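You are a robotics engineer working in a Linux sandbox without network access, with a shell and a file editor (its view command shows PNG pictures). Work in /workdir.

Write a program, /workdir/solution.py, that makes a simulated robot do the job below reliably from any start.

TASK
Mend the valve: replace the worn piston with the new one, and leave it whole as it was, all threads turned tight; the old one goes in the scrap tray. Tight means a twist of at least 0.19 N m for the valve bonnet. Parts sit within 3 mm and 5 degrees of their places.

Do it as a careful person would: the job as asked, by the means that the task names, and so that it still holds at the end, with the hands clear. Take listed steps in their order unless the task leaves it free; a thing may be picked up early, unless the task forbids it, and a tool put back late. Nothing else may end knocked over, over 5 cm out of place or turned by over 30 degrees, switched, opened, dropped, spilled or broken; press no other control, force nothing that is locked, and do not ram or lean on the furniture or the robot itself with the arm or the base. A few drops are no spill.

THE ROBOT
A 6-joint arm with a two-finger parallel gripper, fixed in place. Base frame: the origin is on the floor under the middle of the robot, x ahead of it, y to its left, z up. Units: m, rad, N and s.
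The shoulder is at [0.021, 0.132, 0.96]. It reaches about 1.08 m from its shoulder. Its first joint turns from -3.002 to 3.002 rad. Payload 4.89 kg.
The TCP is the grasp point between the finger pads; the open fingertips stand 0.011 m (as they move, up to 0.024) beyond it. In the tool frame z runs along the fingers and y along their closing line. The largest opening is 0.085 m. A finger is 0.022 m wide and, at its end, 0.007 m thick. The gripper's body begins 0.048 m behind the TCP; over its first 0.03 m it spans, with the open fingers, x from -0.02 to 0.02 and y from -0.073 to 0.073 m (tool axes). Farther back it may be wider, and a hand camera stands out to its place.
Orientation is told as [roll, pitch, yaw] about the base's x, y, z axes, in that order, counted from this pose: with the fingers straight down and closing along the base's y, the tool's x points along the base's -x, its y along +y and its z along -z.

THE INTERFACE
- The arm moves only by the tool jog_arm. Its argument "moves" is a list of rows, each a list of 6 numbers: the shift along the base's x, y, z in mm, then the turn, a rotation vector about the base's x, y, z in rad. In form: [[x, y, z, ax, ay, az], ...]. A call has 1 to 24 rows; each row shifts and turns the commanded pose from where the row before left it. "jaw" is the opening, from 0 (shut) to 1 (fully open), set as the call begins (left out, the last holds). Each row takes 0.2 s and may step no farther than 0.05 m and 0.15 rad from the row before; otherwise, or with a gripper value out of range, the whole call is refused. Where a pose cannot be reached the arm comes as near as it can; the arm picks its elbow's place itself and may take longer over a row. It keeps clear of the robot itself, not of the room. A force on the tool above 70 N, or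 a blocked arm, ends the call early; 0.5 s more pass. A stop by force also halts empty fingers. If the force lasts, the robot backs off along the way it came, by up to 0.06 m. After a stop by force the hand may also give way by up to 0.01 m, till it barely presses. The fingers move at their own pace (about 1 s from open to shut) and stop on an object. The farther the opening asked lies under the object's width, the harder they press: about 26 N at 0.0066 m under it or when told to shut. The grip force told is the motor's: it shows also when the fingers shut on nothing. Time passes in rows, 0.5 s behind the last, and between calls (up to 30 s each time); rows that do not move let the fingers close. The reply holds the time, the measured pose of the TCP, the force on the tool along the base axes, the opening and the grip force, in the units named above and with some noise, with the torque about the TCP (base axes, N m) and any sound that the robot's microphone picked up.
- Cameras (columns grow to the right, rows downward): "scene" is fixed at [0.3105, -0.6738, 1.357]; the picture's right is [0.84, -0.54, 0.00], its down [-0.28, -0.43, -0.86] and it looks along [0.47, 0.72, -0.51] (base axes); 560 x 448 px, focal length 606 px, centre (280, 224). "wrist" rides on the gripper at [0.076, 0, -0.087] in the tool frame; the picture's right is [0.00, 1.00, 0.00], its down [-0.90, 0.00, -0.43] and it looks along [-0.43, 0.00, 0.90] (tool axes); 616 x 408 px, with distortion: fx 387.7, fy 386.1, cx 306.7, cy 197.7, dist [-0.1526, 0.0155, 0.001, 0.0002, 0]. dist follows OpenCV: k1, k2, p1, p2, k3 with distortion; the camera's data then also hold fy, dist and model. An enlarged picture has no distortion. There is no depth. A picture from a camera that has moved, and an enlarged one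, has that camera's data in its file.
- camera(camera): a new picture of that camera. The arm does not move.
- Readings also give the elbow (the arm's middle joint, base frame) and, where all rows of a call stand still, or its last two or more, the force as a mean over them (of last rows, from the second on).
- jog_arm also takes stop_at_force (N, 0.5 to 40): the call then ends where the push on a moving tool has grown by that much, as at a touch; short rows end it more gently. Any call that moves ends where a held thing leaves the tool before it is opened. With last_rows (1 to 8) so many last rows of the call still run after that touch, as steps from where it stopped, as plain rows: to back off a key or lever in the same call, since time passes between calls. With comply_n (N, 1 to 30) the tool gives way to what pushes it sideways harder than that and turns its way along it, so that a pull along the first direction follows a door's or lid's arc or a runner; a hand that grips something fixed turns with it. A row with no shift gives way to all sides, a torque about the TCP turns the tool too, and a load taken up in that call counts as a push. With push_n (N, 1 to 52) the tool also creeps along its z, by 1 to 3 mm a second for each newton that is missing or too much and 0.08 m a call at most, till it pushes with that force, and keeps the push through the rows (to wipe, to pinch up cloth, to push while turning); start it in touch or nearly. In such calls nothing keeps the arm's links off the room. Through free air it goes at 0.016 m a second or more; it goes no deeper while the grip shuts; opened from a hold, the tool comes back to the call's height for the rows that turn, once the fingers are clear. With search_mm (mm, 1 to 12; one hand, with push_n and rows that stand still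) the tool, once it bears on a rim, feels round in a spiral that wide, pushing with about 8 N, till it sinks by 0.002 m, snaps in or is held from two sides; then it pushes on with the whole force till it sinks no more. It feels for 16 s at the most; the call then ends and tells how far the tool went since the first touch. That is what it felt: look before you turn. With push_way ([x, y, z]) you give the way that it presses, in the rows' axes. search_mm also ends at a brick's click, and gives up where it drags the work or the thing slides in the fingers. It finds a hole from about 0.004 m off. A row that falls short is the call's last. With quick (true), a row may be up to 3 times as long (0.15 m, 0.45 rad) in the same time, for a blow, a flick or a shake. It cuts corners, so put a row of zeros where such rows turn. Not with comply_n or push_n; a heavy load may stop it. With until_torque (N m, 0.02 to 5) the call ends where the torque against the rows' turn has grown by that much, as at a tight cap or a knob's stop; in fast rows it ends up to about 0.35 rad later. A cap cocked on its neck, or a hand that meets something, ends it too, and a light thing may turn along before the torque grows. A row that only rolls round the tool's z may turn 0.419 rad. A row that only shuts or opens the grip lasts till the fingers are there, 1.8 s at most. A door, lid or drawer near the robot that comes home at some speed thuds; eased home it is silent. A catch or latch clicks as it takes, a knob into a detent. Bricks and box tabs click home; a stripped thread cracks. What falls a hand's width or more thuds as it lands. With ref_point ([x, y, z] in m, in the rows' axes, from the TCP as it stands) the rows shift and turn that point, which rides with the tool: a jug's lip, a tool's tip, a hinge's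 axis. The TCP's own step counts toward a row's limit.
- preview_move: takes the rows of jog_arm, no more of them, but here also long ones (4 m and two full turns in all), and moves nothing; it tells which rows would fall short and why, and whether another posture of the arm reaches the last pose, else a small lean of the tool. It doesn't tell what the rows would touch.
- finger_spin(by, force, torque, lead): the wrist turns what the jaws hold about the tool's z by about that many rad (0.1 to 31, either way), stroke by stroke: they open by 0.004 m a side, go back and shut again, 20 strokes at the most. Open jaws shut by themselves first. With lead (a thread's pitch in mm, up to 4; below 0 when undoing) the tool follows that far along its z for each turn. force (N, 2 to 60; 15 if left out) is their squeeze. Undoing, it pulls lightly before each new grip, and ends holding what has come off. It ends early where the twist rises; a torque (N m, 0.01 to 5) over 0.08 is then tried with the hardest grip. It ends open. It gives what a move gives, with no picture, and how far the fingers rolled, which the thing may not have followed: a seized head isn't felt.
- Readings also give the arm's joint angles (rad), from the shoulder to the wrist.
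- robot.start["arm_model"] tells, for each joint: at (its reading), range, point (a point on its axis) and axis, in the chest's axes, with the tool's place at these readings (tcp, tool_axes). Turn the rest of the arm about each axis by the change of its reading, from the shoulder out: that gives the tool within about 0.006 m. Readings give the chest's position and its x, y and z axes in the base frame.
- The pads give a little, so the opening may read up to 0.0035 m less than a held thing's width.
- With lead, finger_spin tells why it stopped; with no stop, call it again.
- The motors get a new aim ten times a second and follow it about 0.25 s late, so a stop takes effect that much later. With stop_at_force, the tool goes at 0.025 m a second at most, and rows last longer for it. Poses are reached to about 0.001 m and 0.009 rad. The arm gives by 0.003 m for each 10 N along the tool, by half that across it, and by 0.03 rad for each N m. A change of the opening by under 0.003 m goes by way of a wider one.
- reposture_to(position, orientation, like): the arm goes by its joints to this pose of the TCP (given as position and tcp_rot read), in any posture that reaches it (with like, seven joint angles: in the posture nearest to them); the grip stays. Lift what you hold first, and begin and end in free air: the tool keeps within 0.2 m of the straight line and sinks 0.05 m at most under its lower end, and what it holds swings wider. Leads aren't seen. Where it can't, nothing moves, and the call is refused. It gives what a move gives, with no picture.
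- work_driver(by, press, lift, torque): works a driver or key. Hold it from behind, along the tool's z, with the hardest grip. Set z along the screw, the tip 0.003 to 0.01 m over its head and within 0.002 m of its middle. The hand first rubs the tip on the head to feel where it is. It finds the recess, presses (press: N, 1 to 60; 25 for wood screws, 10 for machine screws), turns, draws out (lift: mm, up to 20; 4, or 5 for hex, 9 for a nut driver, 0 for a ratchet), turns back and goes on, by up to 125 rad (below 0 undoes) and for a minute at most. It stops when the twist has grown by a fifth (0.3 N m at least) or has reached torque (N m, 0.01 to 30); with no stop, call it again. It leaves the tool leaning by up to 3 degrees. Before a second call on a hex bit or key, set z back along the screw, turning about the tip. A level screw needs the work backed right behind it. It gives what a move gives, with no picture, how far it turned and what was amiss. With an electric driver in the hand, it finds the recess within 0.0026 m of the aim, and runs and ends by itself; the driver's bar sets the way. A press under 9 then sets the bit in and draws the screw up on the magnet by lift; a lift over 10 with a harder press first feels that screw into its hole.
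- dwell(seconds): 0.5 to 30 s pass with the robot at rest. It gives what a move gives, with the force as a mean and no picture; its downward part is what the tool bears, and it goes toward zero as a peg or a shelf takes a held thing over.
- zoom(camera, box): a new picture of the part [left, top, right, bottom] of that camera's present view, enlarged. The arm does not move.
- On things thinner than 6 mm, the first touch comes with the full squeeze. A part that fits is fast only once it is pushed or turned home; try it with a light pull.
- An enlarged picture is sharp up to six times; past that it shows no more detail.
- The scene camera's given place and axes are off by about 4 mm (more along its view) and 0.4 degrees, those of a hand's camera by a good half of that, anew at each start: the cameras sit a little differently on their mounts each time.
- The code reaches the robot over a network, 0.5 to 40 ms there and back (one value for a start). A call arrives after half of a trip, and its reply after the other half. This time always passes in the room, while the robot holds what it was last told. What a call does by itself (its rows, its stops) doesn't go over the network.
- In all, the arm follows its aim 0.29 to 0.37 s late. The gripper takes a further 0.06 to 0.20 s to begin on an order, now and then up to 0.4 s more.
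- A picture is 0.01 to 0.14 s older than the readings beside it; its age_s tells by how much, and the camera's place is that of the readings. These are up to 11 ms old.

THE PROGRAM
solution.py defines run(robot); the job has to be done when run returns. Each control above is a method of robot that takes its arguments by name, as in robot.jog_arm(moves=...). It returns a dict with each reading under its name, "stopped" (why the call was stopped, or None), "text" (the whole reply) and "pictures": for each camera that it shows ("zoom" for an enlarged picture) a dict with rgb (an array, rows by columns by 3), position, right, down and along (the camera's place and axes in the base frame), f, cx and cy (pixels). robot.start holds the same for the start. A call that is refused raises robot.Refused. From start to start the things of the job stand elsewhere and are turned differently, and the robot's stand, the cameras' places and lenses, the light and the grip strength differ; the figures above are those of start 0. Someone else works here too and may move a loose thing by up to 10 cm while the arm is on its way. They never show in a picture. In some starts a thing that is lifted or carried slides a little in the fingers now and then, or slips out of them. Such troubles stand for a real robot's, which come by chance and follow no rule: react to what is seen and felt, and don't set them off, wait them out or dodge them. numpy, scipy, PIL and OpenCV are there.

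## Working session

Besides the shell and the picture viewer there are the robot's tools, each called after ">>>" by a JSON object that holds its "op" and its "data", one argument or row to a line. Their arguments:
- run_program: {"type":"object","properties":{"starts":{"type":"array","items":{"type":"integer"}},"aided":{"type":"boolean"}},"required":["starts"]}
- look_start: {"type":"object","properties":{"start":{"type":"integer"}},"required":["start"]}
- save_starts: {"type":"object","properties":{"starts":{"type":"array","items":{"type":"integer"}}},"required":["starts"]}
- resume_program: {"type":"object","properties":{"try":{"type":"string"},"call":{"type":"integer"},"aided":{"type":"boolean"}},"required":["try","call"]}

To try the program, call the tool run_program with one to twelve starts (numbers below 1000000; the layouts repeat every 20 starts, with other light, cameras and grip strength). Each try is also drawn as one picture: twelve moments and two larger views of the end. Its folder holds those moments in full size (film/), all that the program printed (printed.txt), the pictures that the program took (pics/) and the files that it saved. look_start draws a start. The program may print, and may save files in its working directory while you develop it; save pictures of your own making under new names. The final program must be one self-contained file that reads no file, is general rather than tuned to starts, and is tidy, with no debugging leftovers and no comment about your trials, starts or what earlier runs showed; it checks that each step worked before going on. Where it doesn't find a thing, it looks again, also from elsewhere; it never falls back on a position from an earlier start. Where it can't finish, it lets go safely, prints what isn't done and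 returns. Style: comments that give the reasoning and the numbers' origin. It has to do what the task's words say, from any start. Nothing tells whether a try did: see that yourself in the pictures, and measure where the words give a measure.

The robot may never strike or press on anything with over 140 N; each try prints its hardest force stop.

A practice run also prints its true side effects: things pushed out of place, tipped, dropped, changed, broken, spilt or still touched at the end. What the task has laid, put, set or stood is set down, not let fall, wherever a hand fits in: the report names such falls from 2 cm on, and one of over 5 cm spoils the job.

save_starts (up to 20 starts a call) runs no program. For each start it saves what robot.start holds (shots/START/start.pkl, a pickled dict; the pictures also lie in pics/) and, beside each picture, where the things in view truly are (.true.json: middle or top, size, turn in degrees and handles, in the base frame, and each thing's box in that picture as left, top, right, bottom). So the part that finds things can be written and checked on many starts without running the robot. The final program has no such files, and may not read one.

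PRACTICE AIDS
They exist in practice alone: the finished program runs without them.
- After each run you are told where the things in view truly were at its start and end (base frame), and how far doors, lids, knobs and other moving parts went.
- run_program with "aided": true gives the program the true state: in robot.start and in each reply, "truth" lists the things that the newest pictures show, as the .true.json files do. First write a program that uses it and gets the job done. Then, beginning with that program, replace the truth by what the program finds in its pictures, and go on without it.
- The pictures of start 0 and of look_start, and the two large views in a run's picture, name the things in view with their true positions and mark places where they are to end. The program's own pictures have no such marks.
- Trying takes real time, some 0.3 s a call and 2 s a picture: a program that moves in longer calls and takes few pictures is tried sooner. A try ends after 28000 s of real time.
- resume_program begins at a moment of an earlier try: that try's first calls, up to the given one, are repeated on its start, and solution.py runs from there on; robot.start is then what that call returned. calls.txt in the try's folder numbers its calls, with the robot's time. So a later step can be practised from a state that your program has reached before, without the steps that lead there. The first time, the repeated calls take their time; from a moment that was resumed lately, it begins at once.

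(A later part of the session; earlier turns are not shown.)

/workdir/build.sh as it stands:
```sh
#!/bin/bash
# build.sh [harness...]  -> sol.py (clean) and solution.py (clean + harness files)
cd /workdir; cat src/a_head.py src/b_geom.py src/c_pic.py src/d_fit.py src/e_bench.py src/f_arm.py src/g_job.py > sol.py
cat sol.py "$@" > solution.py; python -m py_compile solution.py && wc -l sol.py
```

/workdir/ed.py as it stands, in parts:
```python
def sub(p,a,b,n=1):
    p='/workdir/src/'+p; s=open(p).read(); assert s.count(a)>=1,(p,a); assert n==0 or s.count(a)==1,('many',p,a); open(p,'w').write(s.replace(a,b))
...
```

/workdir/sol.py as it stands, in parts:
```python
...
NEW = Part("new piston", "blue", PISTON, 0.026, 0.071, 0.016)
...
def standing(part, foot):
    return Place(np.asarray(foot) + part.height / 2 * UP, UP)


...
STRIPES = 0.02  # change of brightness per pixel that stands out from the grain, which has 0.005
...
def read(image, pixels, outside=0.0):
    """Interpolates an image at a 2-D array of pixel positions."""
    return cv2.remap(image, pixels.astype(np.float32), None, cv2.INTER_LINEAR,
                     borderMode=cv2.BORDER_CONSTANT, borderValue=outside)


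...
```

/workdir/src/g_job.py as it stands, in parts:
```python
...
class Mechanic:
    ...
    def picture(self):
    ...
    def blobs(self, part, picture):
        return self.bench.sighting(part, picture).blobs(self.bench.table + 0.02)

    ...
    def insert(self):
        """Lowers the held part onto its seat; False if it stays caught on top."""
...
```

```bash
cd /workdir && cat src/f_arm.py && sed -n 1,260p src/g_job.py
```

```text
# -------------------------------------------------------------------------------------- the arm

OPEN = 0.085
YAW_LIMIT = 2.6     # the last joint turns 3.05 rad each way, and the first uses up to 0.4 of that
STILL = [0.0] * 6


def rows_between(start, goal, pace):
    """Rows for jog_arm from pose to pose.  Going by the angles keeps the wrist inside its range."""
    count = max(math.ceil(np.linalg.norm((goal - start)[:3]) / pace - 1e-6),
                math.ceil(np.abs((goal - start)[3:]).sum() / 0.145 - 1e-3), 0)
    return [[*1000 * (b - a)[:3], *(attitude(b) * attitude(a).inv()).as_rotvec()]
            for a, b in itertools.pairwise(np.linspace(start, goal, count + 1))]


def at_height(pose, z):
    return np.r_[pose[:2], z, pose[3:]]


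class Arm:
    """Absolute moves on top of jog_arm's relative ones, and a watch on what the fingers hold."""

    def __init__(self, robot):
        self.robot, self.reading = robot, robot.start
        self.aim = self.pose        # the commanded pose, which the rows count from
        self.hold = None            # the opening while a part is held

    @property
    def pose(self):
        return np.r_[self.reading["position"], self.reading["tcp_rot"]]

    @property
    def opening(self):
        return self.reading["opening"]

    def jog(self, rows, **options):
        """Runs up to 24 rows and tells whether something ended them early."""
        rows = np.array(rows, float)
        self.reading = self.robot.jog_arm(moves=rows.tolist(), **options)
        stopped = self.reading["stopped"] or ""
        start, turn = self.aim, attitude(self.aim)
        for row in rows:
            turn = Rotation.from_rotvec(row[3:]) * turn
        self.aim = np.r_[start[:3] + rows[:, :3].sum(axis=0) / 1000, turn.as_euler("xyz")]
        if "row's line" in stopped:
            line = (self.aim - start)[:3] / np.linalg.norm((self.aim - start)[:3])
            self.aim[:3] = start[:3] + line * (line @ (self.pose - start)[:3])
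        elif stopped or "push_n" in options or not self.is_at(self.aim, 0.008):
            self.aim = self.pose    # after a stop, or out of reach, the robot counts from here
        if self.hold is not None and (self.opening < self.hold - 0.004 or "left the" in stopped):
            self.hold = None
            raise Mishap("slipped")
        return bool(stopped)

    def is_at(self, pose, within):
        error = np.abs(self.pose - pose)
        return error[:3].max() < within and error[3:].max() < 8 * within

    def move(self, *poses, pace=0.045, opening=None):
        """Goes through the poses in free air, `pace` per row, and lets the arm come to rest."""
        rows = []
        for start, goal in itertools.pairwise([self.aim, *within_reach(poses)]):
            rows += rows_between(start, goal, pace)
        rows += [STILL] * 2
        options = {} if opening is None else {"jaw": min(opening / OPEN, 1.0)}
        for first in range(0, len(rows), 24):
            if self.jog(rows[first:first + 24], **options):
                raise Trouble("the arm met something on its way")
            if "out of reach" in self.reading["text"]:
                raise Trouble("the way leads out of the arm's reach")

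    def retreat(self, distance):
        """Draws the hand back along its fingers, slowly, so as not to drag anything along."""
        self.move(self.aim + np.r_[distance * attitude(self.aim).apply(UP), 0, 0, 0], pace=0.008)

    def settle(self, pose):
        """Friction in the joints leaves up to 1.5 mm; asking for the rest again removes it."""
        for _ in range(3):
            shift = (pose - self.pose)[:3]
            turn = (attitude(pose) * attitude(self.pose).inv()).as_rotvec()
            if (np.abs(shift) < [0.0005, 0.0005, 0.001]).all() and np.abs(turn).max() < 0.008:
                break
            self.jog([0.8 * np.r_[np.clip(1000 * shift, -8, 8), np.clip(turn, -0.05, 0.05)]])

    def feel(self, z, force):
        """Goes straight up or down to that height, gently; True if that force ended it first."""
        way = z - self.aim[2]
        count = int(np.clip(abs(way) / 0.003, 1, 24))
        return self.jog([[0, 0, 1000 * way / count, 0, 0, 0]] * count, stop_at_force=force)

    def search(self, force):
        """Feels round for the hole under the held part and pushes it in."""
        self.jog([STILL] * 2, push_n=force, search_mm=5)

    def resists_pull(self):
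        """Whether the held part is fast.  The pull grows by 1.5 N a step, and ends at 3 N."""
        start, fast = at_height(self.aim, self.pose[2]), False
        self.move(start)
        while not fast and self.aim[2] < start[2] + 0.005:
            self.jog([[0, 0, 0.5, 0, 0, 0]] + [STILL] * 4)
            fast = self.reading["mean force"][2] < -3
        self.move(start)
        return fast

    def spin(self, angle, on_thread=False, **options):
        """Turns about the vertical, counter-clockwise from above, following the thread if asked."""
        count = max(1, math.ceil(abs(angle) / 0.4))
        rise = 1000 * THREAD_PITCH * angle / (2 * math.pi) if on_thread else 0.0
        return self.jog([[0, 0, rise / count, 0, 0, angle / count]] * count, **options)

    def jaws(self, opening):
        self.hold = None
        self.jog([STILL], jaw=min(opening / OPEN, 1.0))

    def shut_on(self, width, slack=0.003):
        """Shuts the fingers; True if they now hold something of that width."""
        self.jaws(0.0)
        if -slack - 0.0015 < self.opening - width < slack:      # the pads give a little
            self.hold = self.opening
        return self.hold is not None

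    def twist(self):
        """Torque on the hand about the vertical: a mean, as single readings scatter by 0.03."""
        readings = []
        for _ in range(3):
            self.jog([STILL])
            readings.append(self.reading["wrist_torque"][2])
        return np.mean(readings)


# -------------------------------------------------------------------------------------- the job

NEAR, MIDWAY, FAR = 0.25, 0.3, 0.45     # camera to table: for a part, plate or tray, overview
BACKWARD = 2.5              # at this yaw the camera looks back toward the robot
ROOM = 0.024                # the fingers open by this much more than the part is wide
CLEARANCE = 0.012           # a carried part passes this far over everything
TIGHT = 0.32                # N m; 0.19 is asked, and the bonnet came undone at about 0.35
TRIES = 5


@dataclass
class Grip:
    pose: np.ndarray
    width: float
    end: tuple | None = None    # the angles to set the part down at, unless it is gripped for use
    cost: float = 0.0
    slack: float = 0.003        # by how much the part may turn out wider or thinner


class Mechanic:
    def __init__(self, robot):
        self.robot, self.arm = robot, Arm(robot)
        self.rest = self.arm.pose   # well clear of the table and all that is on it
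        self.bench = None
        self.mount, self.tint = np.zeros(6), None
        self.part = None            # the part in the fingers
        self.load = None            # its points, in the hand's axes
        self.doubtful = set()       # parts that may not be standing upright on the table
        # The camera's told place and the TCP reading disagree by about 1 mm.  The fingers go by
        # the TCP reading, so the camera is placed from that, by its lever in its own axes.
        first = Picture(robot.start["pictures"]["wrist"], tint=np.zeros(2))
        self.lever = first.told_axes @ (first.told_origin - self.arm.pose[:3])

    # ---- moving

    def bulk(self, opening):
        """Points of the hand and of what it holds."""
        points = hand_points(round(min(opening, OPEN), 3))
        return points if self.part is None else np.vstack([points, self.load])

    def travel(self, goal, opening):
        """Takes the empty hand over everything to the goal, or as low over it as is safe."""
        arm, heights = self.arm, self.bench.heights(spread=2)
        points = np.vstack([self.bulk(arm.opening), self.bulk(opening)])
        way = np.abs(goal - arm.aim) @ [1, 1, 0, 0.1, 0.1, 0.1]
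        poses = within_reach(np.linspace(arm.aim, goal, 2 + int(way / 0.01)))
        floors = [floor_at(heights, pose, points) + 0.015 for pose in poses]
        # A thing that has been moved is not on the map; 0.11 m clears the tallest loose one.
        top = max(*floors, self.bench.table + 0.11 if way > 0.01 else 0)
        if arm.aim[2] < top - 0.015:
            arm.move(at_height(arm.aim, top))
        poses[:, 2] = np.linspace(arm.aim[2], max(top, goal[2]), len(poses))
        arm.move(*poses[4::4], poses[-1], at_height(poses[-1], max(floors[-1], goal[2])),
                 opening=opening)

    def carry(self, goal):
        """Takes the held part over the goal, all the way as low as the things on the table allow."""
        arm, heights = self.arm, self.bench.heights(spread=2)
        if self.part is WORN:       # it keeps above the tray's walls, in case the tray is moved
            heights = np.maximum(heights, self.bench.table + TRAY[2])
        points = self.bulk(arm.opening)
        route = self.bench.route(arm.aim, goal, floor_map(heights, arm.aim, points))
        count = max(len(route), math.ceil(np.abs(goal - arm.aim)[3:].sum() / 0.04))
        poses = np.linspace(arm.aim, goal, count)
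        for k in (0, 1):
            poses[:, k] = np.interp(np.linspace(0, 1, count), np.linspace(0, 1, len(route)),
                                    route[:, k])
        poses = within_reach(poses)
        floors = np.array([floor_at(heights, pose, points) for pose in poses])
        # The arm follows 0.3 s late and cuts corners, so each rise is a ramp that ends 15 mm early.
        apart = np.linalg.norm(poses[:, None, :2] - poses[:, :2], axis=2)
        poses[:, 2] = (floors - 2 * np.maximum(apart - 0.015, 0)).max(axis=1) + CLEARANCE
        arm.move(poses[0], pace=0.02)
        arm.move(*poses[3::3], poses[-1], pace=0.022)

    def free_spot(self, wish, angles, opening, radius):
        """The pose nearest to `wish` where the part can be set down with that much room round it."""
        heights = self.bench.heights(spread=3)
        floor = floor_map(heights, np.r_[0, 0, 0, angles], self.bulk(opening))
        clear = ndimage.distance_transform_edt(heights == self.bench.table) * CELL
        free = (floor < floor.min() + 0.001) & reach_map(angles)
        free &= (clear > radius) & (self.bench.room() > radius + 0.045)
        if not free.any():
            raise Trouble("no free place on the table")
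        spot = GRID[free][np.argmin(np.linalg.norm(GRID[free] - wish, axis=1))]
        return np.r_[spot, floor.min(), angles]

    # ---- looking

    def picture(self):
        reply = self.robot.camera(camera="wrist")
        raw, pose = dict(reply["pictures"]["wrist"]), self.arm.pose
        raw["position"] = pose[:3] + self.lever @ [raw["right"], raw["down"], raw["along"]]
        points = self.bulk(self.arm.opening)
        fingers = pose[:3] + attitude(pose).apply(points[points[:, 2] < 0.045])
        picture = Picture(raw, self.mount, self.tint, fingers)
        if self.tint is None:
            self.tint = picture.tint
        return picture

    def view_pose(self, point, distance, angles):
        """The pose that shows the point above the fingers, 18 degrees from the tool's axis."""
        turn = Rotation.from_euler("xyz", angles)
        offset = turn.apply(LENS + distance * axis_from(math.radians(162), 0))
        return within_reach(np.r_[point - offset, angles])  # from nearer in, the point still shows

    def look(self, xy, distance, angles=(0, 0, 0)):
        point = np.r_[xy[:2], self.bench.table + 0.02]
        self.travel(self.view_pose(point, distance, angles), OPEN)
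        return self.picture()

    def overview_points(self, sideways):
        """Where to aim to see the table from its front edge to the leaflet."""
        return [self.bench.valve[:2] + [dx, dy]
                for k, dy in enumerate(sideways) for dx in (-0.16, 0.02)[::(-1) ** k]]

    def find_valve(self):
        """Spots the plate, then calibrates the camera on it from all sides."""
        arm = self.arm
        rough = spot_plate(Picture(self.robot.start["pictures"]["scene"]))
        guesses = [] if rough is None else [rough[:2]]
        guesses += [np.array([x, y]) for x in (0.8, 0.6) for y in (0.0, -0.35, 0.35)]
        for guess in guesses:
            # Nothing is mapped yet, so the hand keeps above the leaflet's top.
            pose = self.view_pose(np.r_[guess, NOMINAL_TABLE], FAR, (0, 0, 0))
            arm.move(at_height(arm.aim, max(arm.aim[2], pose[2])), pose, opening=OPEN)
            pictures = [self.picture()]
            valve = spot_plate(pictures[0])
            if valve is not None:
                break
            self.tint = None
        else:
            raise Trouble("the valve is not to be seen")
        valve, _, _ = calibrate(pictures, valve, self.mount)
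        self.bench = Bench(valve)
        self.bench.places = {part: self.bench.home(part)
                             for part in (WORN, SPRING, BONNET, ROSE, KNOB)}
        # Leaning views tell heights and the camera's turn; turned ones tell its sideways offset.
        for angles in ((0.45, 0, 0), (-0.45, 0, 0), (0, 0, -1.57), (0, 0, 0), (0, 0, 1.57)):
            pictures.append(self.look(valve, MIDWAY, angles))
        valve, self.mount, matches = calibrate(pictures, valve, self.mount)
        if matches < 250:           # a good fit has about 600
            raise Trouble("the valve's plate does not match its model")
        self.bench.valve = valve
        self.bench.places = {part: self.bench.home(part) for part in self.bench.places}
        for picture in pictures:
            picture.mount = self.mount
            self.bench.note(picture)

    def survey(self):
        """Maps the table, and finds the tray and the new piston."""
        bench = self.bench
        pictures = [self.look(point, FAR) for point in self.overview_points((0.2, -0.2))]
        for picture in pictures:
            bench.note(picture)
        bench.outline_table()
        bench.tray = max(map(self.spot_tray, pictures), key=lambda match: match[1])[0]
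        self.find_tray()
        blobs = [blob for picture in pictures for blob in self.blobs(NEW, picture)]
        bench.places[NEW] = standing(NEW, np.r_[blobs[0] if blobs else bench.valve[:2], bench.table])
        self.find(NEW)

    def spot_tray(self, picture):
        return spot_box(picture, "red", TRAY, self.bench.table + TRAY[2])

    def find_tray(self):
        """Finds the tray: where it was, else on the whole table."""
        def candidates():
            yield self.bench.tray
            for point in [self.bench.tray, *self.overview_points((-0.2, -0.5, 0.2, 0.5))]:
                tray, score = self.spot_tray(self.look(point, FAR))
                if score > 0.2:
                    yield tray

        for xy in candidates():
            tray, score = self.spot_tray(self.look(xy, MIDWAY))
            if score > 0.55:        # a tray in full view reaches 0.8
                self.bench.tray = tray
                return
        raise Trouble("the scrap tray is not to be seen")

    def blobs(self, part, picture):
        return self.bench.sighting(part, picture).blobs(self.bench.table + 0.02)

    def examine(self, part, xy):
        """Looks closely at a spot where the part may be; returns its place and how well it fits."""
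        bench = self.bench
        # The views as (pitch, yaw), so chosen that neither the pipe nor the leaflet is behind it.
        if bench.at_valve(xy):
            views = [(0, 0), (-0.45, 0.8), (-0.45, 0), (-0.45, -0.8)]
        elif bench.leaflet[cells(xy + [0.05, 0])] > 0:
            views = [(0, BACKWARD), (-0.3, 1.57), (-0.3, -1.57), (0, -BACKWARD)]
        else:
            views = [(0, 0), (-0.3, 1.57), (-0.3, 0), (-0.3, -1.57)]
        sightings = [bench.sighting(part, self.look(xy, NEAR, (0, *views[0])))]
        blobs = [blob for blob in sightings[0].blobs(bench.table + 0.02)
                 if math.dist(blob, xy) < 0.035]
        if not blobs and not bench.at_valve(xy):    # on the valve it may show only from the side
            return None, 0.0
        xy = blobs[0] if blobs else xy
        plain, quality = fit_part(sightings, xy, bench.ground(xy), any_way=False)
        # Standing parts reach 0.85 and fallen ones 0.7 at most; a coil reaches 0.7 and 0.55.
        if part not in self.doubtful and quality > (0.63 if part.coil else 0.78):
            return plain, quality
        sightings += [bench.sighting(part, self.look(xy, NEAR, (0, *view))) for view in views[1:]]
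        place, quality = fit_part(sightings, xy, bench.table, any_way=True)
        if quality > 0.5 and place.upright and math.dist(place.centre, plain.centre) < 0.004:
            self.doubtful.discard(part)
            place = plain           # the more exact of the two, as its height is given
        return place, quality

    def find(self, part):
        """Finds a loose part: where it was, else on the whole table, outward from there."""
        bench = self.bench
        last_seen = bench.places[part].centre[:2]
        points = sorted(self.overview_points((-0.5, -0.2, 0.2, 0.5)),
                        key=lambda point: math.dist(point, last_seen))

        def candidates():
            yield last_seen
            yield from self.blobs(part, self.look(last_seen, FAR))[:3]
            for yaw in (BACKWARD, -BACKWARD):       # the gap between the valve and the leaflet
                gap = self.look(bench.valve[:2] + [0.12, 0], MIDWAY, (0, 0, yaw))
                yield from self.blobs(part, gap)[:3]
            for point in points:
                yield from self.blobs(part, self.look(point, FAR))[:3]
            yield bench.valve[:2]

        # A fit under 0.5 is no part.  One polished part fits the other's shape by up to 0.7.
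        place, best = None, 0.5
        for xy in candidates():
            seen, quality = self.examine(part, xy)
            if quality > best:
                place, best = seen, quality
                if best > 0.72 or not part.mirror:
                    break
        if place is None:
            if part not in self.doubtful or math.dist(last_seen, bench.valve[:2]) > 0.12:
                raise Trouble(f"the {part.name} is not to be seen")
            # Brass on brass and steel on steel hardly show, so the fingers have to try the seat.
            place = bench.home(part)
        bench.places[part] = place
        return place

    def check_table(self):
        """Sees that the loose parts are where the map has them, as others work here too."""
        bench, pictures = self.bench, []
        for part, place in list(bench.places.items()):
            if part is WORN or part in self.doubtful or bench.at_valve(place.centre):
                continue
            if not any(bench.sighting(part, picture).confirms(place) for picture in pictures):
                pictures.append(self.look(place.centre, FAR))
                if not bench.sighting(part, pictures[-1]).confirms(place):
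                    with contextlib.suppress(Trouble):      # a fallen part may be lying over it
                        self.find(part)

    # ---- gripping and letting go
```

```bash
cd /workdir && sed -n 260,620p src/g_job.py; cat harness.py cfg.py inject.py
```

```text
    def pinch(self, part, place, grip):
        """Comes down round the part and grips it; False if the fingers do not meet its width."""
        arm, pose, opening = self.arm, grip.pose, min(grip.width + ROOM, OPEN)
        # The fingers stop over the part and feel their way down from there.
        over = part_points(part, place)[:, 2].max() + fingertip(opening) + 0.01
        self.travel(at_height(pose, max(over, pose[2])), opening)
        arm.settle(at_height(pose, arm.aim[2]))
        if not arm.feel(pose[2], 8):
            arm.settle(pose)
            if arm.shut_on(grip.width, grip.slack):
                self.part = part
                self.load = attitude(pose).inv().apply(part_points(part, place) - pose[:3])
                del self.bench.places[part]
                return True
            arm.jaws(opening)
        arm.retreat(0.06)
        return False

    def lift(self):
        """Raises the held part till it is free.  The knob's catch lets go at about 8 N."""
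        arm = self.arm
        clear = floor_at(self.bench.heights(spread=2), arm.aim, self.load)
        if arm.feel(max(clear, arm.aim[2]) + 0.002, 25):
            raise Mishap("is caught")

    def let_go(self):
        """Opens the fingers and enters the part where they leave it."""
        arm, part = self.arm, self.part
        self.bench.places[part] = standing(part, arm.pose[:3] - part.grip * UP)
        self.part = None
        arm.jaws(arm.opening + 0.02)

    def set_down(self):
        """Lowers the held part till it touches, and lets go."""
        lowest = floor_at(np.full(GRID.shape[:2], self.bench.table), self.arm.aim, self.load)
        if not self.arm.feel(lowest - 0.02, 3):
            raise Mishap("is gone")
        self.let_go()

    def recover(self, mishap):
        """Frees the hand, and notes that the part lies somewhere near."""
        arm, part = self.arm, self.part
        arm.hold, self.part = None, None
        arm.jaws(0.0)
        if arm.opening > 0.004:     # it is still between the fingers, and must not fall
            arm.feel(self.bench.table + 0.025, 3)
        print(f"the {part.name} {mishap}")
        self.doubtful.add(part)
        self.bench.places[part] = standing(part, np.r_[arm.pose[:2], self.bench.table])
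        arm.jaws(min(arm.opening + 0.02, OPEN))
        arm.move(at_height(arm.aim, max(arm.aim[2] + 0.03, self.bench.table + 0.15)))
        self.robot.dwell(seconds=4)     # a round part may still be rolling

    def fetch(self, part):
        """Grips a part upright, wherever it is.  One that has fallen over is stood up first."""
        bench, failed = self.bench, []

        def worth_trying(grip):
            return reachable(grip.pose) and not any(
                (np.abs(grip.pose - pose) < [0.015] * 3 + [0.3] * 3).all() for pose in failed)

        for _ in range(2 * TRIES):
            if part in self.doubtful or not bench.on_seat(part):
                self.find(part)
            place, seated = bench.places[part], bench.on_seat(part)
            if seated:
                place, grips = bench.home(part), self.seat_grips(part)
            elif part is ROSE and place.axis[2] < 0.2:
                grips = self.rim_grips(place)
            else:
                grips = self.upright_grips(part, place) + self.leaning_grips(part, place)
            grip = next(filter(worth_trying, grips), None)
            if grip is None:
                break
            if not self.pinch(part, place, grip):
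                failed.append(grip.pose)
                self.doubtful.add(part)
                continue
            if seated and part is BONNET:
                self.unscrew()
            self.lift()
            if grip.end is None:
                return
            self.stand_up(grip)
        raise Trouble(f"the {part.name} cannot be gripped")

    def seat_grips(self, part):
        """Ways to grip a part on its seat.  A bonnet that fell back rests on its thread's start."""
        rise = THREAD_LENGTH * (part is BONNET and part in self.doubtful)
        tcp = self.seat_pose(part)[:3] + rise * UP
        return [Grip(np.r_[tcp, 0, 0, yaw], part.width) for yaw in (0, 1.57, -0.8, 0.8)]

    def upright_grips(self, part, place):
        """Ways to grip a standing part from straight above, the roomiest first."""
        tcp = place.centre + (part.grip - part.height / 2) * UP
        heights, points = self.bench.heights(spread=1, without=part), self.bulk(part.width + ROOM)
        poses = [np.r_[tcp, 0, 0, yaw] for yaw in (0, 0.5, -0.5, 1, -1, 1.57, -1.57)]
        poses.sort(key=lambda pose: max(floor_at(heights, pose, points), tcp[2] - 0.001))
        return [Grip(pose, part.width) for pose in poses if place.upright]

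    def leaning_grips(self, part, place):
        """Ways to grip a part that has fallen over or is too far off, the best first."""
        heights = self.bench.heights(spread=1, without=part)
        heading = math.atan2(place.axis[1], place.axis[0])
        yaws = (heading + np.arange(12) * math.pi / 6 + math.pi) % (2 * math.pi) - math.pi
        grips = []
        for yaw in yaws[np.abs(yaws) < YAW_LIMIT]:
            for pitch in np.radians(np.arange(-40, 41, 10)):
                ways = self.grips_at(part, place, heights, pitch, yaw)
                grips += sorted(ways, key=lambda grip: grip.cost)[:1]
        return sorted(grips, key=lambda grip: grip.cost)

    def grips_at(self, part, place, heights, pitch, yaw):
        """Grips at these angles along the part's axis.  Their cost is in radians left to turn."""
        turn = Rotation.from_euler("xyz", [0, pitch, yaw])
        axis = Rotation.from_rotvec(-yaw * UP).apply(place.axis)
        by_sides = abs(axis[1]) < 0.15      # only then does pitching the hand stand it up
        lean = math.atan2(axis[0], axis[2])
        # The hand pitches farther one way, and a coil or an upturned part may go either way round.
        lean -= math.pi * (lean > 0.7) if part.coil else 2 * math.pi * (lean > 2.6)
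        body = part_points(part, place, 0.002)
        for level in np.arange(0.004, part.height, 0.004) if by_sides else [part.height / 2]:
            # The fingertips reach 7 mm past the point at that level on the part's axis.
            point = place.centre + (level - part.height / 2) * place.axis
            load = turn.inv().apply(body - point)
            between = load[(np.abs(load[:, 0]) < 0.012) & (load[:, 2] > -0.007)]
            width = 2 * np.abs(between[:, 1]).max(initial=0.0)
            if not 0.012 < width < OPEN - 0.012:
                continue
            rise = (fingertip(width) - 0.007) * UP
            pose = np.r_[point + turn.apply(rise), 0, pitch, yaw]
            points = np.vstack([self.bulk(width), self.bulk(width + ROOM)])
            blocked = max(floor_at(heights, pose, points) + 0.001 - pose[2], 0)
            cost = 200 * blocked + 0.1 * abs(pitch) + 0.02 * abs(yaw)
            if not by_sides:    # by its ends, which only gets it out of a corner
                yield Grip(pose, width, (0, 0, 0), cost + 2.5 + 4 * abs(axis[0]), slack=0.02)
                continue
            pressed = between[np.abs(between[:, 1]) > width / 2 - 0.0005]
            if np.abs(pressed[:, [0, 2]].mean(axis=0)).max() > 0.009:
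                continue        # held by the pads' edges only
            # At a pitch of -40 degrees the camera comes near the table, at 62 the wrist.
            end = np.clip(pitch - lean, math.radians(-40), math.radians(62))
            ending = Rotation.from_rotvec([0, end, 0])
            spare = ending.apply(points)[:, 2].min() - ending.apply(load - rise)[:, 2].min()
            # A long line of contact near the part's middle keeps it from swinging.
            hold = np.ptp(pressed @ turn.inv().apply(place.axis)) - abs(level - part.height / 2)
            cost += abs(lean + end - pitch) + 200 * max(0.001 - spare, 0) - 20 * hold
            # The wrist ends leaning sideways and away from the valve: no link then nears the table.
            yield Grip(pose, width, (0, end, self.free_side() * math.pi / 2), cost)

    def rim_grips(self, place):
        """Ways to pinch the rim of the upturned rose, which is wider than the fingers open."""
        heights = self.bench.heights(spread=1, without=ROSE)
        grips, thickness = [], 0.006
        for heading in np.radians(np.arange(0, 360, 15)):
            # The fingers follow the rim's slope of 45 degrees till their tips are 11 mm in.
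            rim = Rotation.from_matrix(turn_to(place.axis)) * Rotation.from_rotvec(heading * UP)
            turn = rim * Rotation.from_euler("zx", [180, -135], degrees=True)
            tip = place.centre + rim.apply([0, 0.044, 0.008 - ROSE.height / 2])
            pose = np.r_[tip + fingertip(thickness) * turn.apply(UP), turn.as_euler("xyz")]
            blocked = max(floor_at(heights, pose, self.bulk(thickness + ROOM)) - pose[2], 0)
            # Rolled over by 115 degrees, it comes down on its far edge and tips onto its foot.  The
            # wrist then leans toward the robot; leaning sideways, the fingers would meet the forearm.
            grips.append(Grip(pose, thickness, (1.22, 0, -math.pi / 2),
                              200 * blocked - turn.apply(UP)[2] + 0.1 * abs(pose[5]), slack=0.004))
        return sorted(grips, key=lambda grip: grip.cost)

    def stand_up(self, grip):
        """Turns the held part toward upright, by up to 100 degrees, and sets it down in the open."""
        print(f"standing the {self.part.name} up")
        self.doubtful.add(self.part)
        wish = self.bench.valve[:2] + [-0.11, 0.25 * self.free_side()]
        radius = 1.4 * self.part.radius     # it may tip the rest of the way
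        self.carry(self.free_spot(wish, grip.end, OPEN, radius))
        self.set_down()
        self.arm.jaws(OPEN)
        self.arm.retreat(0.07)      # the rose leans on the lower finger for the first 0.04 m

    def free_side(self):
        """The side of the valve, as the sign of y, that the tray is not on."""
        return 1 if self.bench.tray[1] < self.bench.valve[1] else -1

    def lay_out(self):
        """Sets the held part down in a row in front of the valve, and sees that it stands."""
        part = self.part
        wish = self.bench.valve[:2] + np.multiply(part.spot, [-1, self.free_side()])
        self.carry(self.free_spot(wish, (0, 0, 0), part.width + ROOM, part.radius))
        self.set_down()
        self.find(part)

    def lay_in_tray(self):
        """Sets the held part down in the tray or, if that is no longer there, on the table."""
        bench = self.bench
        # The place in the tray that is nearest to the robot, as the tray may be hard to reach.
        inside = GRID[bench.in_tray(GRID, self.part.radius + 0.024)]
        spot = inside[np.argmin(np.linalg.norm(inside, axis=1))]
        poses = np.array([np.r_[spot, 0, 0, pitch, 0] for pitch in (0, -0.2, -0.4, -0.6)])
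        self.carry(poses[np.argmax(reachable(poses))])      # a leaning hand reaches farther
        picture = self.picture()
        table = picture.sample(picture.shows("table"), plan(bench.table + TRAY[2]))
        if table[bench.in_tray(GRID, 0.008)].mean() < 0.05:
            self.set_down()
        else:
            self.lay_out()

    # ---- work on the valve

    def seat_pose(self, part, yaw=0.0):
        return np.r_[self.bench.valve[:3] + (part.seat + part.grip) * UP, 0, 0, yaw]

    def regrip_bonnet(self, yaw):
        self.arm.jaws(BONNET.width + 0.012)
        self.arm.spin(yaw - self.arm.aim[5])
        if not self.arm.shut_on(BONNET.width):
            raise Mishap("has shifted")

    def unscrew(self):
        """Turns the gripped bonnet till a light pull lifts it off."""
        arm = self.arm
        turns = THREAD_LENGTH / THREAD_PITCH
        for strokes in (math.ceil(turns * math.pi / YAW_LIMIT), 2, 2, 2):
            for _ in range(strokes):
                self.regrip_bonnet(-YAW_LIMIT)
                arm.spin(2 * YAW_LIMIT, on_thread=True)
            z = arm.aim[2]
            if not arm.feel(z + 0.008, 8):
                arm.spin(-arm.aim[5])
                return
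            arm.move(at_height(arm.aim, min(z, self.seat_pose(BONNET)[2] + THREAD_LENGTH)))
        raise Trouble("the bonnet does not come undone")

    def screw_tight(self):
        """Screws the gripped bonnet down; True once it resists with the wanted twist."""
        arm = self.arm
        rest = arm.twist()
        arm.jog([[0, 0, -1, 0, 0, 0]])      # about 3 N, so that the thread takes
        for _ in range(10):
            if arm.aim[5] < -YAW_LIMIT + 0.5:
                self.regrip_bonnet(YAW_LIMIT)
            if not arm.spin(-YAW_LIMIT - arm.aim[5], on_thread=True, until_torque=0.15):
                continue
            twist = 0.0
            for _ in range(8):
                if arm.aim[5] < -YAW_LIMIT + 0.1:
                    self.regrip_bonnet(0.0)
                arm.spin(-0.08)
                twist = max(twist, arm.twist() - rest)
                if twist > TIGHT:
                    return True
            if twist > 0.25:        # the fingers slide at about this twist when the grip is weak
                return True
        return False

    def take_off(self, part):
        """Gets the part onto the table, from its seat or from wherever it has fallen."""
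        for _ in range(TRIES):
            try:
                self.check_table()
                self.fetch(part)
                return self.lay_out()
            except Mishap as mishap:
                self.recover(mishap)
        raise Trouble(f"the {part.name} could not be taken off")

    def scrap(self):
        """Gets the worn piston into the tray, from wherever it is, and sees it there."""
        bench = self.bench
        for _ in range(TRIES + 1):
            try:
                self.check_table()
                self.find_tray()
                if not bench.on_seat(WORN) and bench.in_tray(self.find(WORN).centre, 0.015):
                    return
                self.fetch(WORN)
                self.lay_in_tray()
            except Mishap as mishap:
                self.recover(mishap)
        raise Trouble("the worn piston could not be put in the tray")

    def insert(self):
        """Lowers the held part onto its seat; False if it stays caught on top."""
        arm, part = self.arm, self.part
        seat = self.seat_pose(part)
        depth = seat[2] + (THREAD_LENGTH if part is BONNET else 0)
        self.carry(seat)
        arm.settle(at_height(seat, arm.aim[2]))
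        # Brushing the rim may stop the hand too, so it goes on for as long as it gains depth.
        force, before = 12 if part is KNOB else 5, math.inf
        while depth + 0.0015 < arm.pose[2] < before - 0.001:
            before = arm.pose[2]
            arm.feel(depth - 0.005, force)
        if arm.pose[2] > depth + 0.004:
            arm.search(force + 3)
        # A part that has slid in the fingers is home while the hand is still some mm too high.
        return arm.pose[2] < depth + 0.008 and (part is not KNOB or arm.resists_pull())

    def is_seated(self, part):
        """Presses on the part's top with the fingertips, and checks the height of the touch."""
        arm = self.arm
        touch = at_height(self.seat_pose(part), self.bench.table + part.seat + part.height
                          + fingertip(part.feeler))
        self.travel(touch, part.feeler)
        arm.jaws(part.feeler)
        arm.settle(at_height(touch, arm.aim[2]))
        arm.feel(touch[2] - 0.006, 5)
        error = arm.pose[2] - touch[2]
        arm.retreat(0.03)
        return abs(error) < 0.002

    def put_on(self, part):
        for _ in range(TRIES):
            try:
                self.check_table()
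                self.fetch(part)
                if not self.insert():
                    self.doubtful.add(part)
                    self.lay_out()
                    continue
                tight = part is not BONNET or self.screw_tight()
                self.let_go()
                if self.is_seated(part) and tight:
                    self.bench.places[part] = self.bench.home(part)
                    return
                self.doubtful.add(part)
            except Mishap as mishap:
                self.recover(mishap)
            self.take_off(part)
        raise Trouble(f"the {part.name} does not go home")

    def withdraw(self):
        """Sets down whatever is still held, and takes the hand back to where it began."""
        arm = self.arm
        with contextlib.suppress(Mishap):
            if self.part is not None:
                self.set_down()
        arm.jaws(min(arm.opening + 0.01, OPEN))
        with contextlib.suppress(Trouble):
            top = max(arm.aim[2], self.rest[2])
            arm.move(at_height(arm.aim, top), at_height(self.rest, top))


def run(robot):
    mechanic = Mechanic(robot)
    steps = [("find the valve", mechanic.find_valve), ("survey the table", mechanic.survey)]
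    steps += [(f"take off the {part.name}", functools.partial(mechanic.take_off, part))
              for part in (KNOB, ROSE, BONNET, SPRING)]
    steps += [("put the worn piston in the tray", mechanic.scrap)]
    steps += [(f"fit the {part.name}", functools.partial(mechanic.put_on, part))
              for part in (NEW, SPRING, BONNET, ROSE, KNOB)]
    steps += [("check the tray", mechanic.scrap)]
    try:
        while steps:
            steps[0][1]()
            steps.pop(0)
        print("The valve is mended.")
    except (Trouble, robot.Refused) as trouble:
        print(f"Stopped: {trouble}.  Not done: {', '.join(name for name, _ in steps)}.")
    mechanic.withdraw()


# ======================= practice harness (not part of the program) =======================
import time as _time, pickle as _pickle, traceback as _tb
np.set_printoptions(precision=4, suppress=True, linewidth=200)
_LOG = open("exp.txt", "w"); _DEPTH = [0]; _M = [None]; _PICS = []
_TRUE = {"knob": "push knob", "rose": "chrome rose", "bonnet": "valve bonnet", "spring": "valve spring",
         "worn piston": "worn piston", "new piston": "new piston"}
_KNOWN = {}
def _say(*a):
    print("  " * _DEPTH[0] + " ".join(str(x) for x in a), file=_LOG); _LOG.flush()
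def _short(x):
    if isinstance(x, Part): return x.name
    if isinstance(x, Grip): return f"G({np.round(x.pose,3)} w{x.width:.3f} end {x.end if x.end is None else np.round(x.end[1:],2)} c{x.cost:.1f})"
    if isinstance(x, Place): return f"P({x.centre} tilt {math.degrees(math.acos(np.clip(x.axis[2],-1,1))):.0f} head {math.degrees(math.atan2(x.axis[1],x.axis[0])):.0f})"
    if isinstance(x, np.ndarray): return str(x) if x.size < 8 else f"[{x.shape}]"
    if isinstance(x, float): return f"{x:.4f}"
    if isinstance(x, (tuple, list)): return "(" + ",".join(_short(y) for y in x[:6]) + ")"
    if isinstance(x, (Picture, Sighting)): return "pic"
    return str(x)
def _state():
    a = _M[0].arm; r = a.reading
    return f"| t{r['t']} p{a.pose} o{r['opening']} F{r['ft_force']} Tz{r['wrist_torque'][2]}"
def _wrap(cls, name, enter=True):
    f = getattr(cls, name)
    def g(self, *a, **k):
        head = name + " " + " ".join(_short(x) for x in a) + "".join(f" {q}={_short(v)}" for q, v in k.items())
        if enter: _say(">", head)
        _DEPTH[0] += 1
        try: r = f(self, *a, **k)
        except Exception as e:
            _DEPTH[0] -= 1; _say("X", head if not enter else name, repr(e), _state()); raise
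        _DEPTH[0] -= 1
        if r is not None or not enter: _say("<", head if not enter else name, "=", _short(r), _state())
        if name == "examine" and r[1] > 0.5 and _TRUE[a[0].name] in _KNOWN:
            t = _KNOWN[_TRUE[a[0].name]]
            _say("  TRUE", a[0].name, "err mm", np.round((r[0].centre - t["centre"]) * 1000, 1), "tilt", t["tilt"], "yaw", t["yaw"])
        return r
    setattr(cls, name, g)
for _n in "find_valve survey find examine pinch set_down recover fetch stand_up lay_out lay_in_tray unscrew screw_tight take_off scrap insert is_seated put_on withdraw".split(): _wrap(Mechanic, _n)
for _n in "carry free_spot find_tray".split(): _wrap(Mechanic, _n, False)
for _n in "feel search shut_on twist".split(): _wrap(Arm, _n, False)
_jog = Arm.jog
def _jog2(self, rows, **o):
    try: return _jog(self, rows, **o)
    finally:
        r = self.reading
        ex = [l for l in r["text"].split("\n") if l.split(":")[0] not in ("t", "position", "tcp_rot", "ft_force", "wrist_torque", "opening", "grasp_force", "joint angles", "elbow", "chest position", "chest axes", "mean force") and not l.startswith("joints allow") and "as much as was asked" not in l]
        if ex: _say("!!", [e[:150] for e in ex], _state())
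Arm.jog = _jog2
_fit = fit_part
def fit_part(s, near, table, any_way):
    r = _fit(s, near, table, any_way); _say("fit", s[0].part.name, len(s), "any" if any_way else "up", _short(r[0]), "q %.2f" % r[1]); return r
_cal = calibrate
def calibrate(p, v, m):
    r = _cal(p, v, m); _say("calibrate", len(p), r); return r
class _Robot:
    def __init__(s, r): s._r = r
    def __getattr__(s, k): return getattr(s._r, k)
    def camera(s, **k):
        r = s._r.camera(**k)
        for t in r.get("truth", []): _KNOWN[t["name"]] = t
        return r
_picture = Mechanic.picture
def _picture2(self):
    p = _picture(self)
    _PICS.append(dict(raw={k: (cv2.imencode(".png", np.asarray(v))[1] if k == "rgb" else v) for k, v in p.raw.items()}, pose=self.arm.pose, opening=self.arm.opening, truth=dict(_KNOWN), mount=self.mount, tint=self.tint,
                      places=None if self.bench is None else {q.name: (v.centre, v.axis) for q, v in self.bench.places.items()}))
    _say("pic", len(_PICS) - 1, self.arm.pose); return p
Mechanic.picture = _picture2
_init = Mechanic.__init__
def _init2(self, robot):
    _M[0] = self; _init(self, robot)
Mechanic.__init__ = _init2
_run = run
def run(robot):
    t0 = _time.time()
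    try: _run(_Robot(robot))
    except Exception:
        _say(_tb.format_exc()); print(_tb.format_exc()[-900:])
    finally:
        b = _M[0].bench
        _pickle.dump(dict(pics=_PICS, bench=None if b is None else {k: v for k, v in vars(b).items() if k != "places"}), open("log.pkl", "wb"))
        print("robot time", _M[0].arm.reading["t"], "real", round(_time.time() - t0), "pics", len(_PICS))
_wrap(Arm, "resists_pull", False)
_spot = spot
def spot(*a):
    r = _spot(*a); _say("spot", r); return r
_carry = Mechanic.carry
def _carry2(self, goal):
    _carry(self, goal)
    if "truth" in self.robot.start:
        r = self.robot.camera(camera="wrist"); t = [t for t in r["truth"] if t["name"] == _TRUE[self.part.name]]
        if t:
            c = attitude(self.arm.pose).apply((self.load.max(0) + self.load.min(0)) / 2) + self.arm.pose[:3]
            _say("HELD", self.part.name, np.round((t[0]["centre"] - c) * 1000, 1), "tilt", t[0]["tilt"])
Mechanic.carry = _carry2
_lg = Mechanic.leaning_grips
def _lg2(self, part, place):
    t = _time.process_time(); r = _lg(self, part, place); place.upright or _say("grips", len(r), _short(r[0]) if r else None, "cpu %.1f" % (_time.process_time() - t)); return r
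Mechanic.leaning_grips = _lg2
SEED=4; NMAX=5; PER_PART=1; HIGH=0.045; FRONT=False; P_DROP={"other":0.6,"rose":0.2}
# ---- injected drops (practice only)
_RNG = [None]; _INJ = dict(n=0, seen={}, on=False)
_carry3 = Mechanic.carry
def _carry4(self, goal):
    if _RNG[0] is None: _RNG[0] = np.random.default_rng(int(np.asarray(self.robot.start["pictures"]["scene"]["rgb"]).sum()) + SEED)
    k = _INJ["seen"].get(self.part, 0)
    _INJ["on"] = _INJ["n"] < NMAX and k < PER_PART and _RNG[0].random() < P_DROP.get(self.part.name, P_DROP["other"])
    try: _carry3(self, goal)
    finally: _INJ["on"] = False
Mechanic.carry = _carry4
_move = Arm.move
def _move2(self, *poses, **k):
    if not (_INJ["on"] and len(poses) > 3): return _move(self, *poses, **k)
    part = _M[0].part; rows = []
    for a, b in itertools.pairwise([self.aim, *poses]): rows += rows_between(a, b, k["pace"])
    z = self.aim[2] + np.cumsum([r[2] for r in rows]) / 1000 - _M[0].bench.table - part.grip
    ok = np.flatnonzero(z > HIGH)
    if not len(ok): return _move(self, *poses, **k)
    _INJ["on"] = False; _INJ["n"] += 1; _INJ["seen"][part] = _INJ["seen"].get(part, 0) + 1
    cut = max(0, int(_RNG[0].choice(ok)) - 1)
    for i in range(0, cut, 24): self.jog(rows[i:min(i + 24, cut)])
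    self.hold = None
    self.jog(rows[cut:cut + 2], jaw=min(1.0, (self.opening + 0.012) / OPEN))
    _say("DROP", part.name, "row", cut, "of", len(rows), "V+", np.round(self.pose[:3] - _M[0].bench.valve[:3], 3))
    raise Mishap("slipped")
Arm.move = _move2
```

```bash
cd /workdir && rm -rf src_bak3 && cp -r src src_bak3 && awk 'length > 100 {print FILENAME":"FNR": "length": "$0}' src/*.py; ./build.sh; python -m pyflakes sol.py 2>&1 | head; cat ed.py lg.sh ld.sh
```

```text
src/c_pic.py:91: 103:         lens = np.array([[raw["f"], 0, raw["cx"]], [0, raw.get("fy", raw["f"]), raw["cy"]], [0, 0, 1]])
src/c_pic.py:104: 104:         """Where the brightness goes up and down within a few pixels; across an edge it goes one way."""
src/c_pic.py:106: 101:         return either_way - np.linalg.norm(cv2.GaussianBlur(self.slope, (0, 0), 2), axis=2) > STRIPES
src/c_pic.py:109: 102:         """The direction along edges, as cosine and sine of twice its angle; 0 where there is none."""
src/c_pic.py:157: 101:     For points in the pattern's own axes, `pattern` gives one mask for each map: where it is to be 1.
src/d_fit.py:25: 101:         self.shade = (picture.grey < 0.8 * cv2.GaussianBlur(picture.grey, (0, 0), 12)) * picture.seen
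src/d_fit.py:75: 103:         size = 0.4 * self.part.radius * self.picture.raw["f"] / np.linalg.norm(self.eye - points[0, 0])
src/g_job.py:59: 101:         """Takes the held part over the goal, all the way as low as the things on the table allow."""
src/g_job.py:79: 101:         """The pose nearest to `wish` where the part can be set down with that much room round it."""
src/g_job.py:162: 101:         bench.places[NEW] = standing(NEW, np.r_[blobs[0] if blobs else bench.valve[:2], bench.table])
src/g_job.py:423: 102:             # wrist then leans toward the robot; leaning sideways, the fingers would meet the forearm.
src/g_job.py:429: 101:         """Turns the held part toward upright, by up to 100 degrees, and sets it down in the open."""
1557 sol.py
python3.13: No module named pyflakes
def sub(p,a,b,n=1):
    p='/workdir/src/'+p; s=open(p).read(); assert s.count(a)>=1,(p,a); assert n==0 or s.count(a)==1,('many',p,a); open(p,'w').write(s.replace(a,b))
def cut(p,a,b,new):
    p='/workdir/src/'+p; s=open(p).read(); i=s.index(a); j=len(s) if b is None else s.index(b,i); open(p,'w').write(s[:i]+new+s[j:])
#!/bin/bash
# lg.sh run  from-pattern  nlines [width]
awk -v p="$2" 'f||$0~p{f=1;print}' /workdir/runs/$1/exp.txt | grep -v "^ *> \(find\|examine\|pinch\|set_down\)\|< find\|< examine\|< pinch\|< free_spot\|< lift_off" | sed 's/  */ /g; s/np.float[0-9]*//g; s/array//g' | head -${3:-30} | cut -c1-${4:-150}
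#!/bin/bash
# ld.sh run nlines [pattern-of-drop] : log after the last DROP
awk -v p="${3:-DROP}" '$0~p{n=NR} {a[NR]=$0} END{for(i=n;i<=NR;i++) print a[i]}' runs/$1/exp.txt | grep "DROP\|TRUE\|> pinch\|shut_on\|feel.*True\|!!\|X .*Trouble\|fit .* any\|HELD" | sed 's/  */ /g; s/np.float[0-9]*//g; s/| t[0-9.]*//' | cut -c1-${4:-150} | head -$2; echo
```

```bash
cd /workdir && cat > /tmp/e.py <<'EOF'
import sys; sys.path.insert(0,'/workdir')
from ed import *
sub('c_pic.py','''        lens = np.array([[raw["f"], 0, raw["cx"]], [0, raw.get("fy", raw["f"]), raw["cy"]], [0, 0, 1]])
''','''        fx, fy = raw["f"], raw.get("fy", raw["f"])
        lens = np.array([[fx, 0, raw["cx"]], [0, fy, raw["cy"]], [0, 0, 1]])
''')
sub('c_pic.py','''"""Where the brightness goes up and down within a few pixels; across an edge it goes one way."""''',
 '''"""Where the brightness goes up and down within a few pixels; at an edge it goes one way."""''')
sub('c_pic.py','''        return either_way - np.linalg.norm(cv2.GaussianBlur(self.slope, (0, 0), 2), axis=2) > STRIPES
''','''        one_way = np.linalg.norm(cv2.GaussianBlur(self.slope, (0, 0), 2), axis=2)
        return either_way - one_way > STRIPES
''')
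sub('c_pic.py','''"""The direction along edges, as cosine and sine of twice its angle; 0 where there is none."""''',
 '''"""The direction along edges, as cosine and sine of twice its angle; 0 away from edges."""''')
sub('c_pic.py','''`pattern` gives one mask for each map: where it is to be 1.''','''`pattern` gives a mask for each map: where it is to be 1.''')
sub('d_fit.py','''        self.shade = (picture.grey < 0.8 * cv2.GaussianBlur(picture.grey, (0, 0), 12)) * picture.seen
''','''        surround = cv2.GaussianBlur(picture.grey, (0, 0), 12)
        self.shade = (picture.grey < 0.8 * surround) * picture.seen
''')
sub('d_fit.py','''        size = 0.4 * self.part.radius * self.picture.raw["f"] / np.linalg.norm(self.eye - points[0, 0])
''','''        distance = np.linalg.norm(self.eye - points[0, 0])
        size = 0.4 * self.part.radius * self.picture.raw["f"] / distance
''')
sub('g_job.py','''"""Takes the held part over the goal, all the way as low as the things on the table allow."""''',
 '''"""Takes the held part over the goal, as low all the way as things on the table allow."""''')
sub('g_job.py','''"""The pose nearest to `wish` where the part can be set down with that much room round it."""''',
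 '''"""The pose nearest to `wish` for setting the part down with that much room round it."""''')
sub('g_job.py','''        bench.places[NEW] = standing(NEW, np.r_[blobs[0] if blobs else bench.valve[:2], bench.table])
''','''        guess = blobs[0] if blobs else bench.valve[:2]
        bench.places[NEW] = standing(NEW, np.r_[guess, bench.table])
''')
sub('g_job.py','''            # Rolled over by 115 degrees, it comes down on its far edge and tips onto its foot.  The
            # wrist then leans toward the robot; leaning sideways, the fingers would meet the forearm.
''','''            # Rolled over by 115 degrees, it comes down on its far edge and tips onto its foot.  The
            # wrist then leans toward the robot: leaning sideways, the hand would meet the forearm.
''')
sub('g_job.py','''"""Turns the held part toward upright, by up to 100 degrees, and sets it down in the open."""''',
 '''"""Turns the held part as far toward upright as its grip allows, and sets it down."""''')
EOF
python /tmp/e.py && awk 'length > 100 {print FILENAME":"FNR": "length": "$0}' src/*.py; ./build.sh
cat > /tmp/unused.py <<'EOF'
import ast,re
s=open('/workdir/sol.py').read(); t=ast.parse(s)
names=set()
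for n in ast.walk(t):
    if isinstance(n,(ast.FunctionDef,ast.ClassDef)): names.add(n.name)
    if isinstance(n,ast.Name) and isinstance(n.ctx,ast.Store): names.add(n.id)
    if isinstance(n,ast.Attribute) and isinstance(n.ctx,ast.Store): names.add(n.attr)
    if isinstance(n,(ast.Import,ast.ImportFrom)):
        for a in n.names: names.add(a.asname or a.name)
for x in sorted(names):
    if len(re.findall(r'\b'+re.escape(x)+r'\b',s))<2: print('once:',x)
# unused locals / args
for f in ast.walk(t):
    if isinstance(f,ast.FunctionDef):
        st={n.id for n in ast.walk(f) if isinstance(n,ast.Name) and isinstance(n.ctx,ast.Store)}|{a.arg for a in f.args.args}
        ld={n.id for n in ast.walk(f) if isinstance(n,ast.Name) and isinstance(n.ctx,ast.Load)}
        for x in st-ld-{'_','self'}: print(f.name,'unused',x)
EOF
python /tmp/unused.py; grep -n "#\|\"\"\"" sol.py | grep -i "run\b\|start\b\|tri[ae]\|came\|showed\|earlier\|was " 
```

```text
1562 sol.py
87:LENS = np.array([-0.076, 0.0, 0.087])       # wrist camera from the TCP, with the fingers down
194:    """Points on fingers, linkage, wrist and camera, from the TCP with the fingers down."""
218:# table's own tint away removes the colour cast of light and camera; the ratios remove shadows.
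231:    """A camera picture that knows its geometry and the material seen at each pixel."""
234:        """`mount` corrects the camera's place; `hand` holds points of the hand that hide things."""
265:        """The camera's true origin and its axes (as rows)."""
446:    """Fits the valve's place and the camera's mount so that the plate's edges match in all views.
764:        """Points from start to goal on which a part that slips is least likely to be lost."""
948:NEAR, MIDWAY, FAR = 0.25, 0.3, 0.45     # camera to table: for a part, plate or tray, overview
949:BACKWARD = 2.5              # at this yaw the camera looks back toward the robot
952:TIGHT = 0.32                # N m; 0.19 is asked, and the bonnet came undone at about 0.35
974:        # The camera's told place and the TCP reading disagree by about 1 mm.  The fingers go by
975:        # the TCP reading, so the camera is placed from that, by its lever in its own axes.
1063:        """Spots the plate, then calibrates the camera on it from all sides."""
1083:        # Leaning views tell heights and the camera's turn; turned ones tell its sideways offset.
1292:        """Ways to grip a part on its seat.  A bonnet that fell back rests on its thread's start."""
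1345:            # At a pitch of -40 degrees the camera comes near the table, at 62 the wrist.
```

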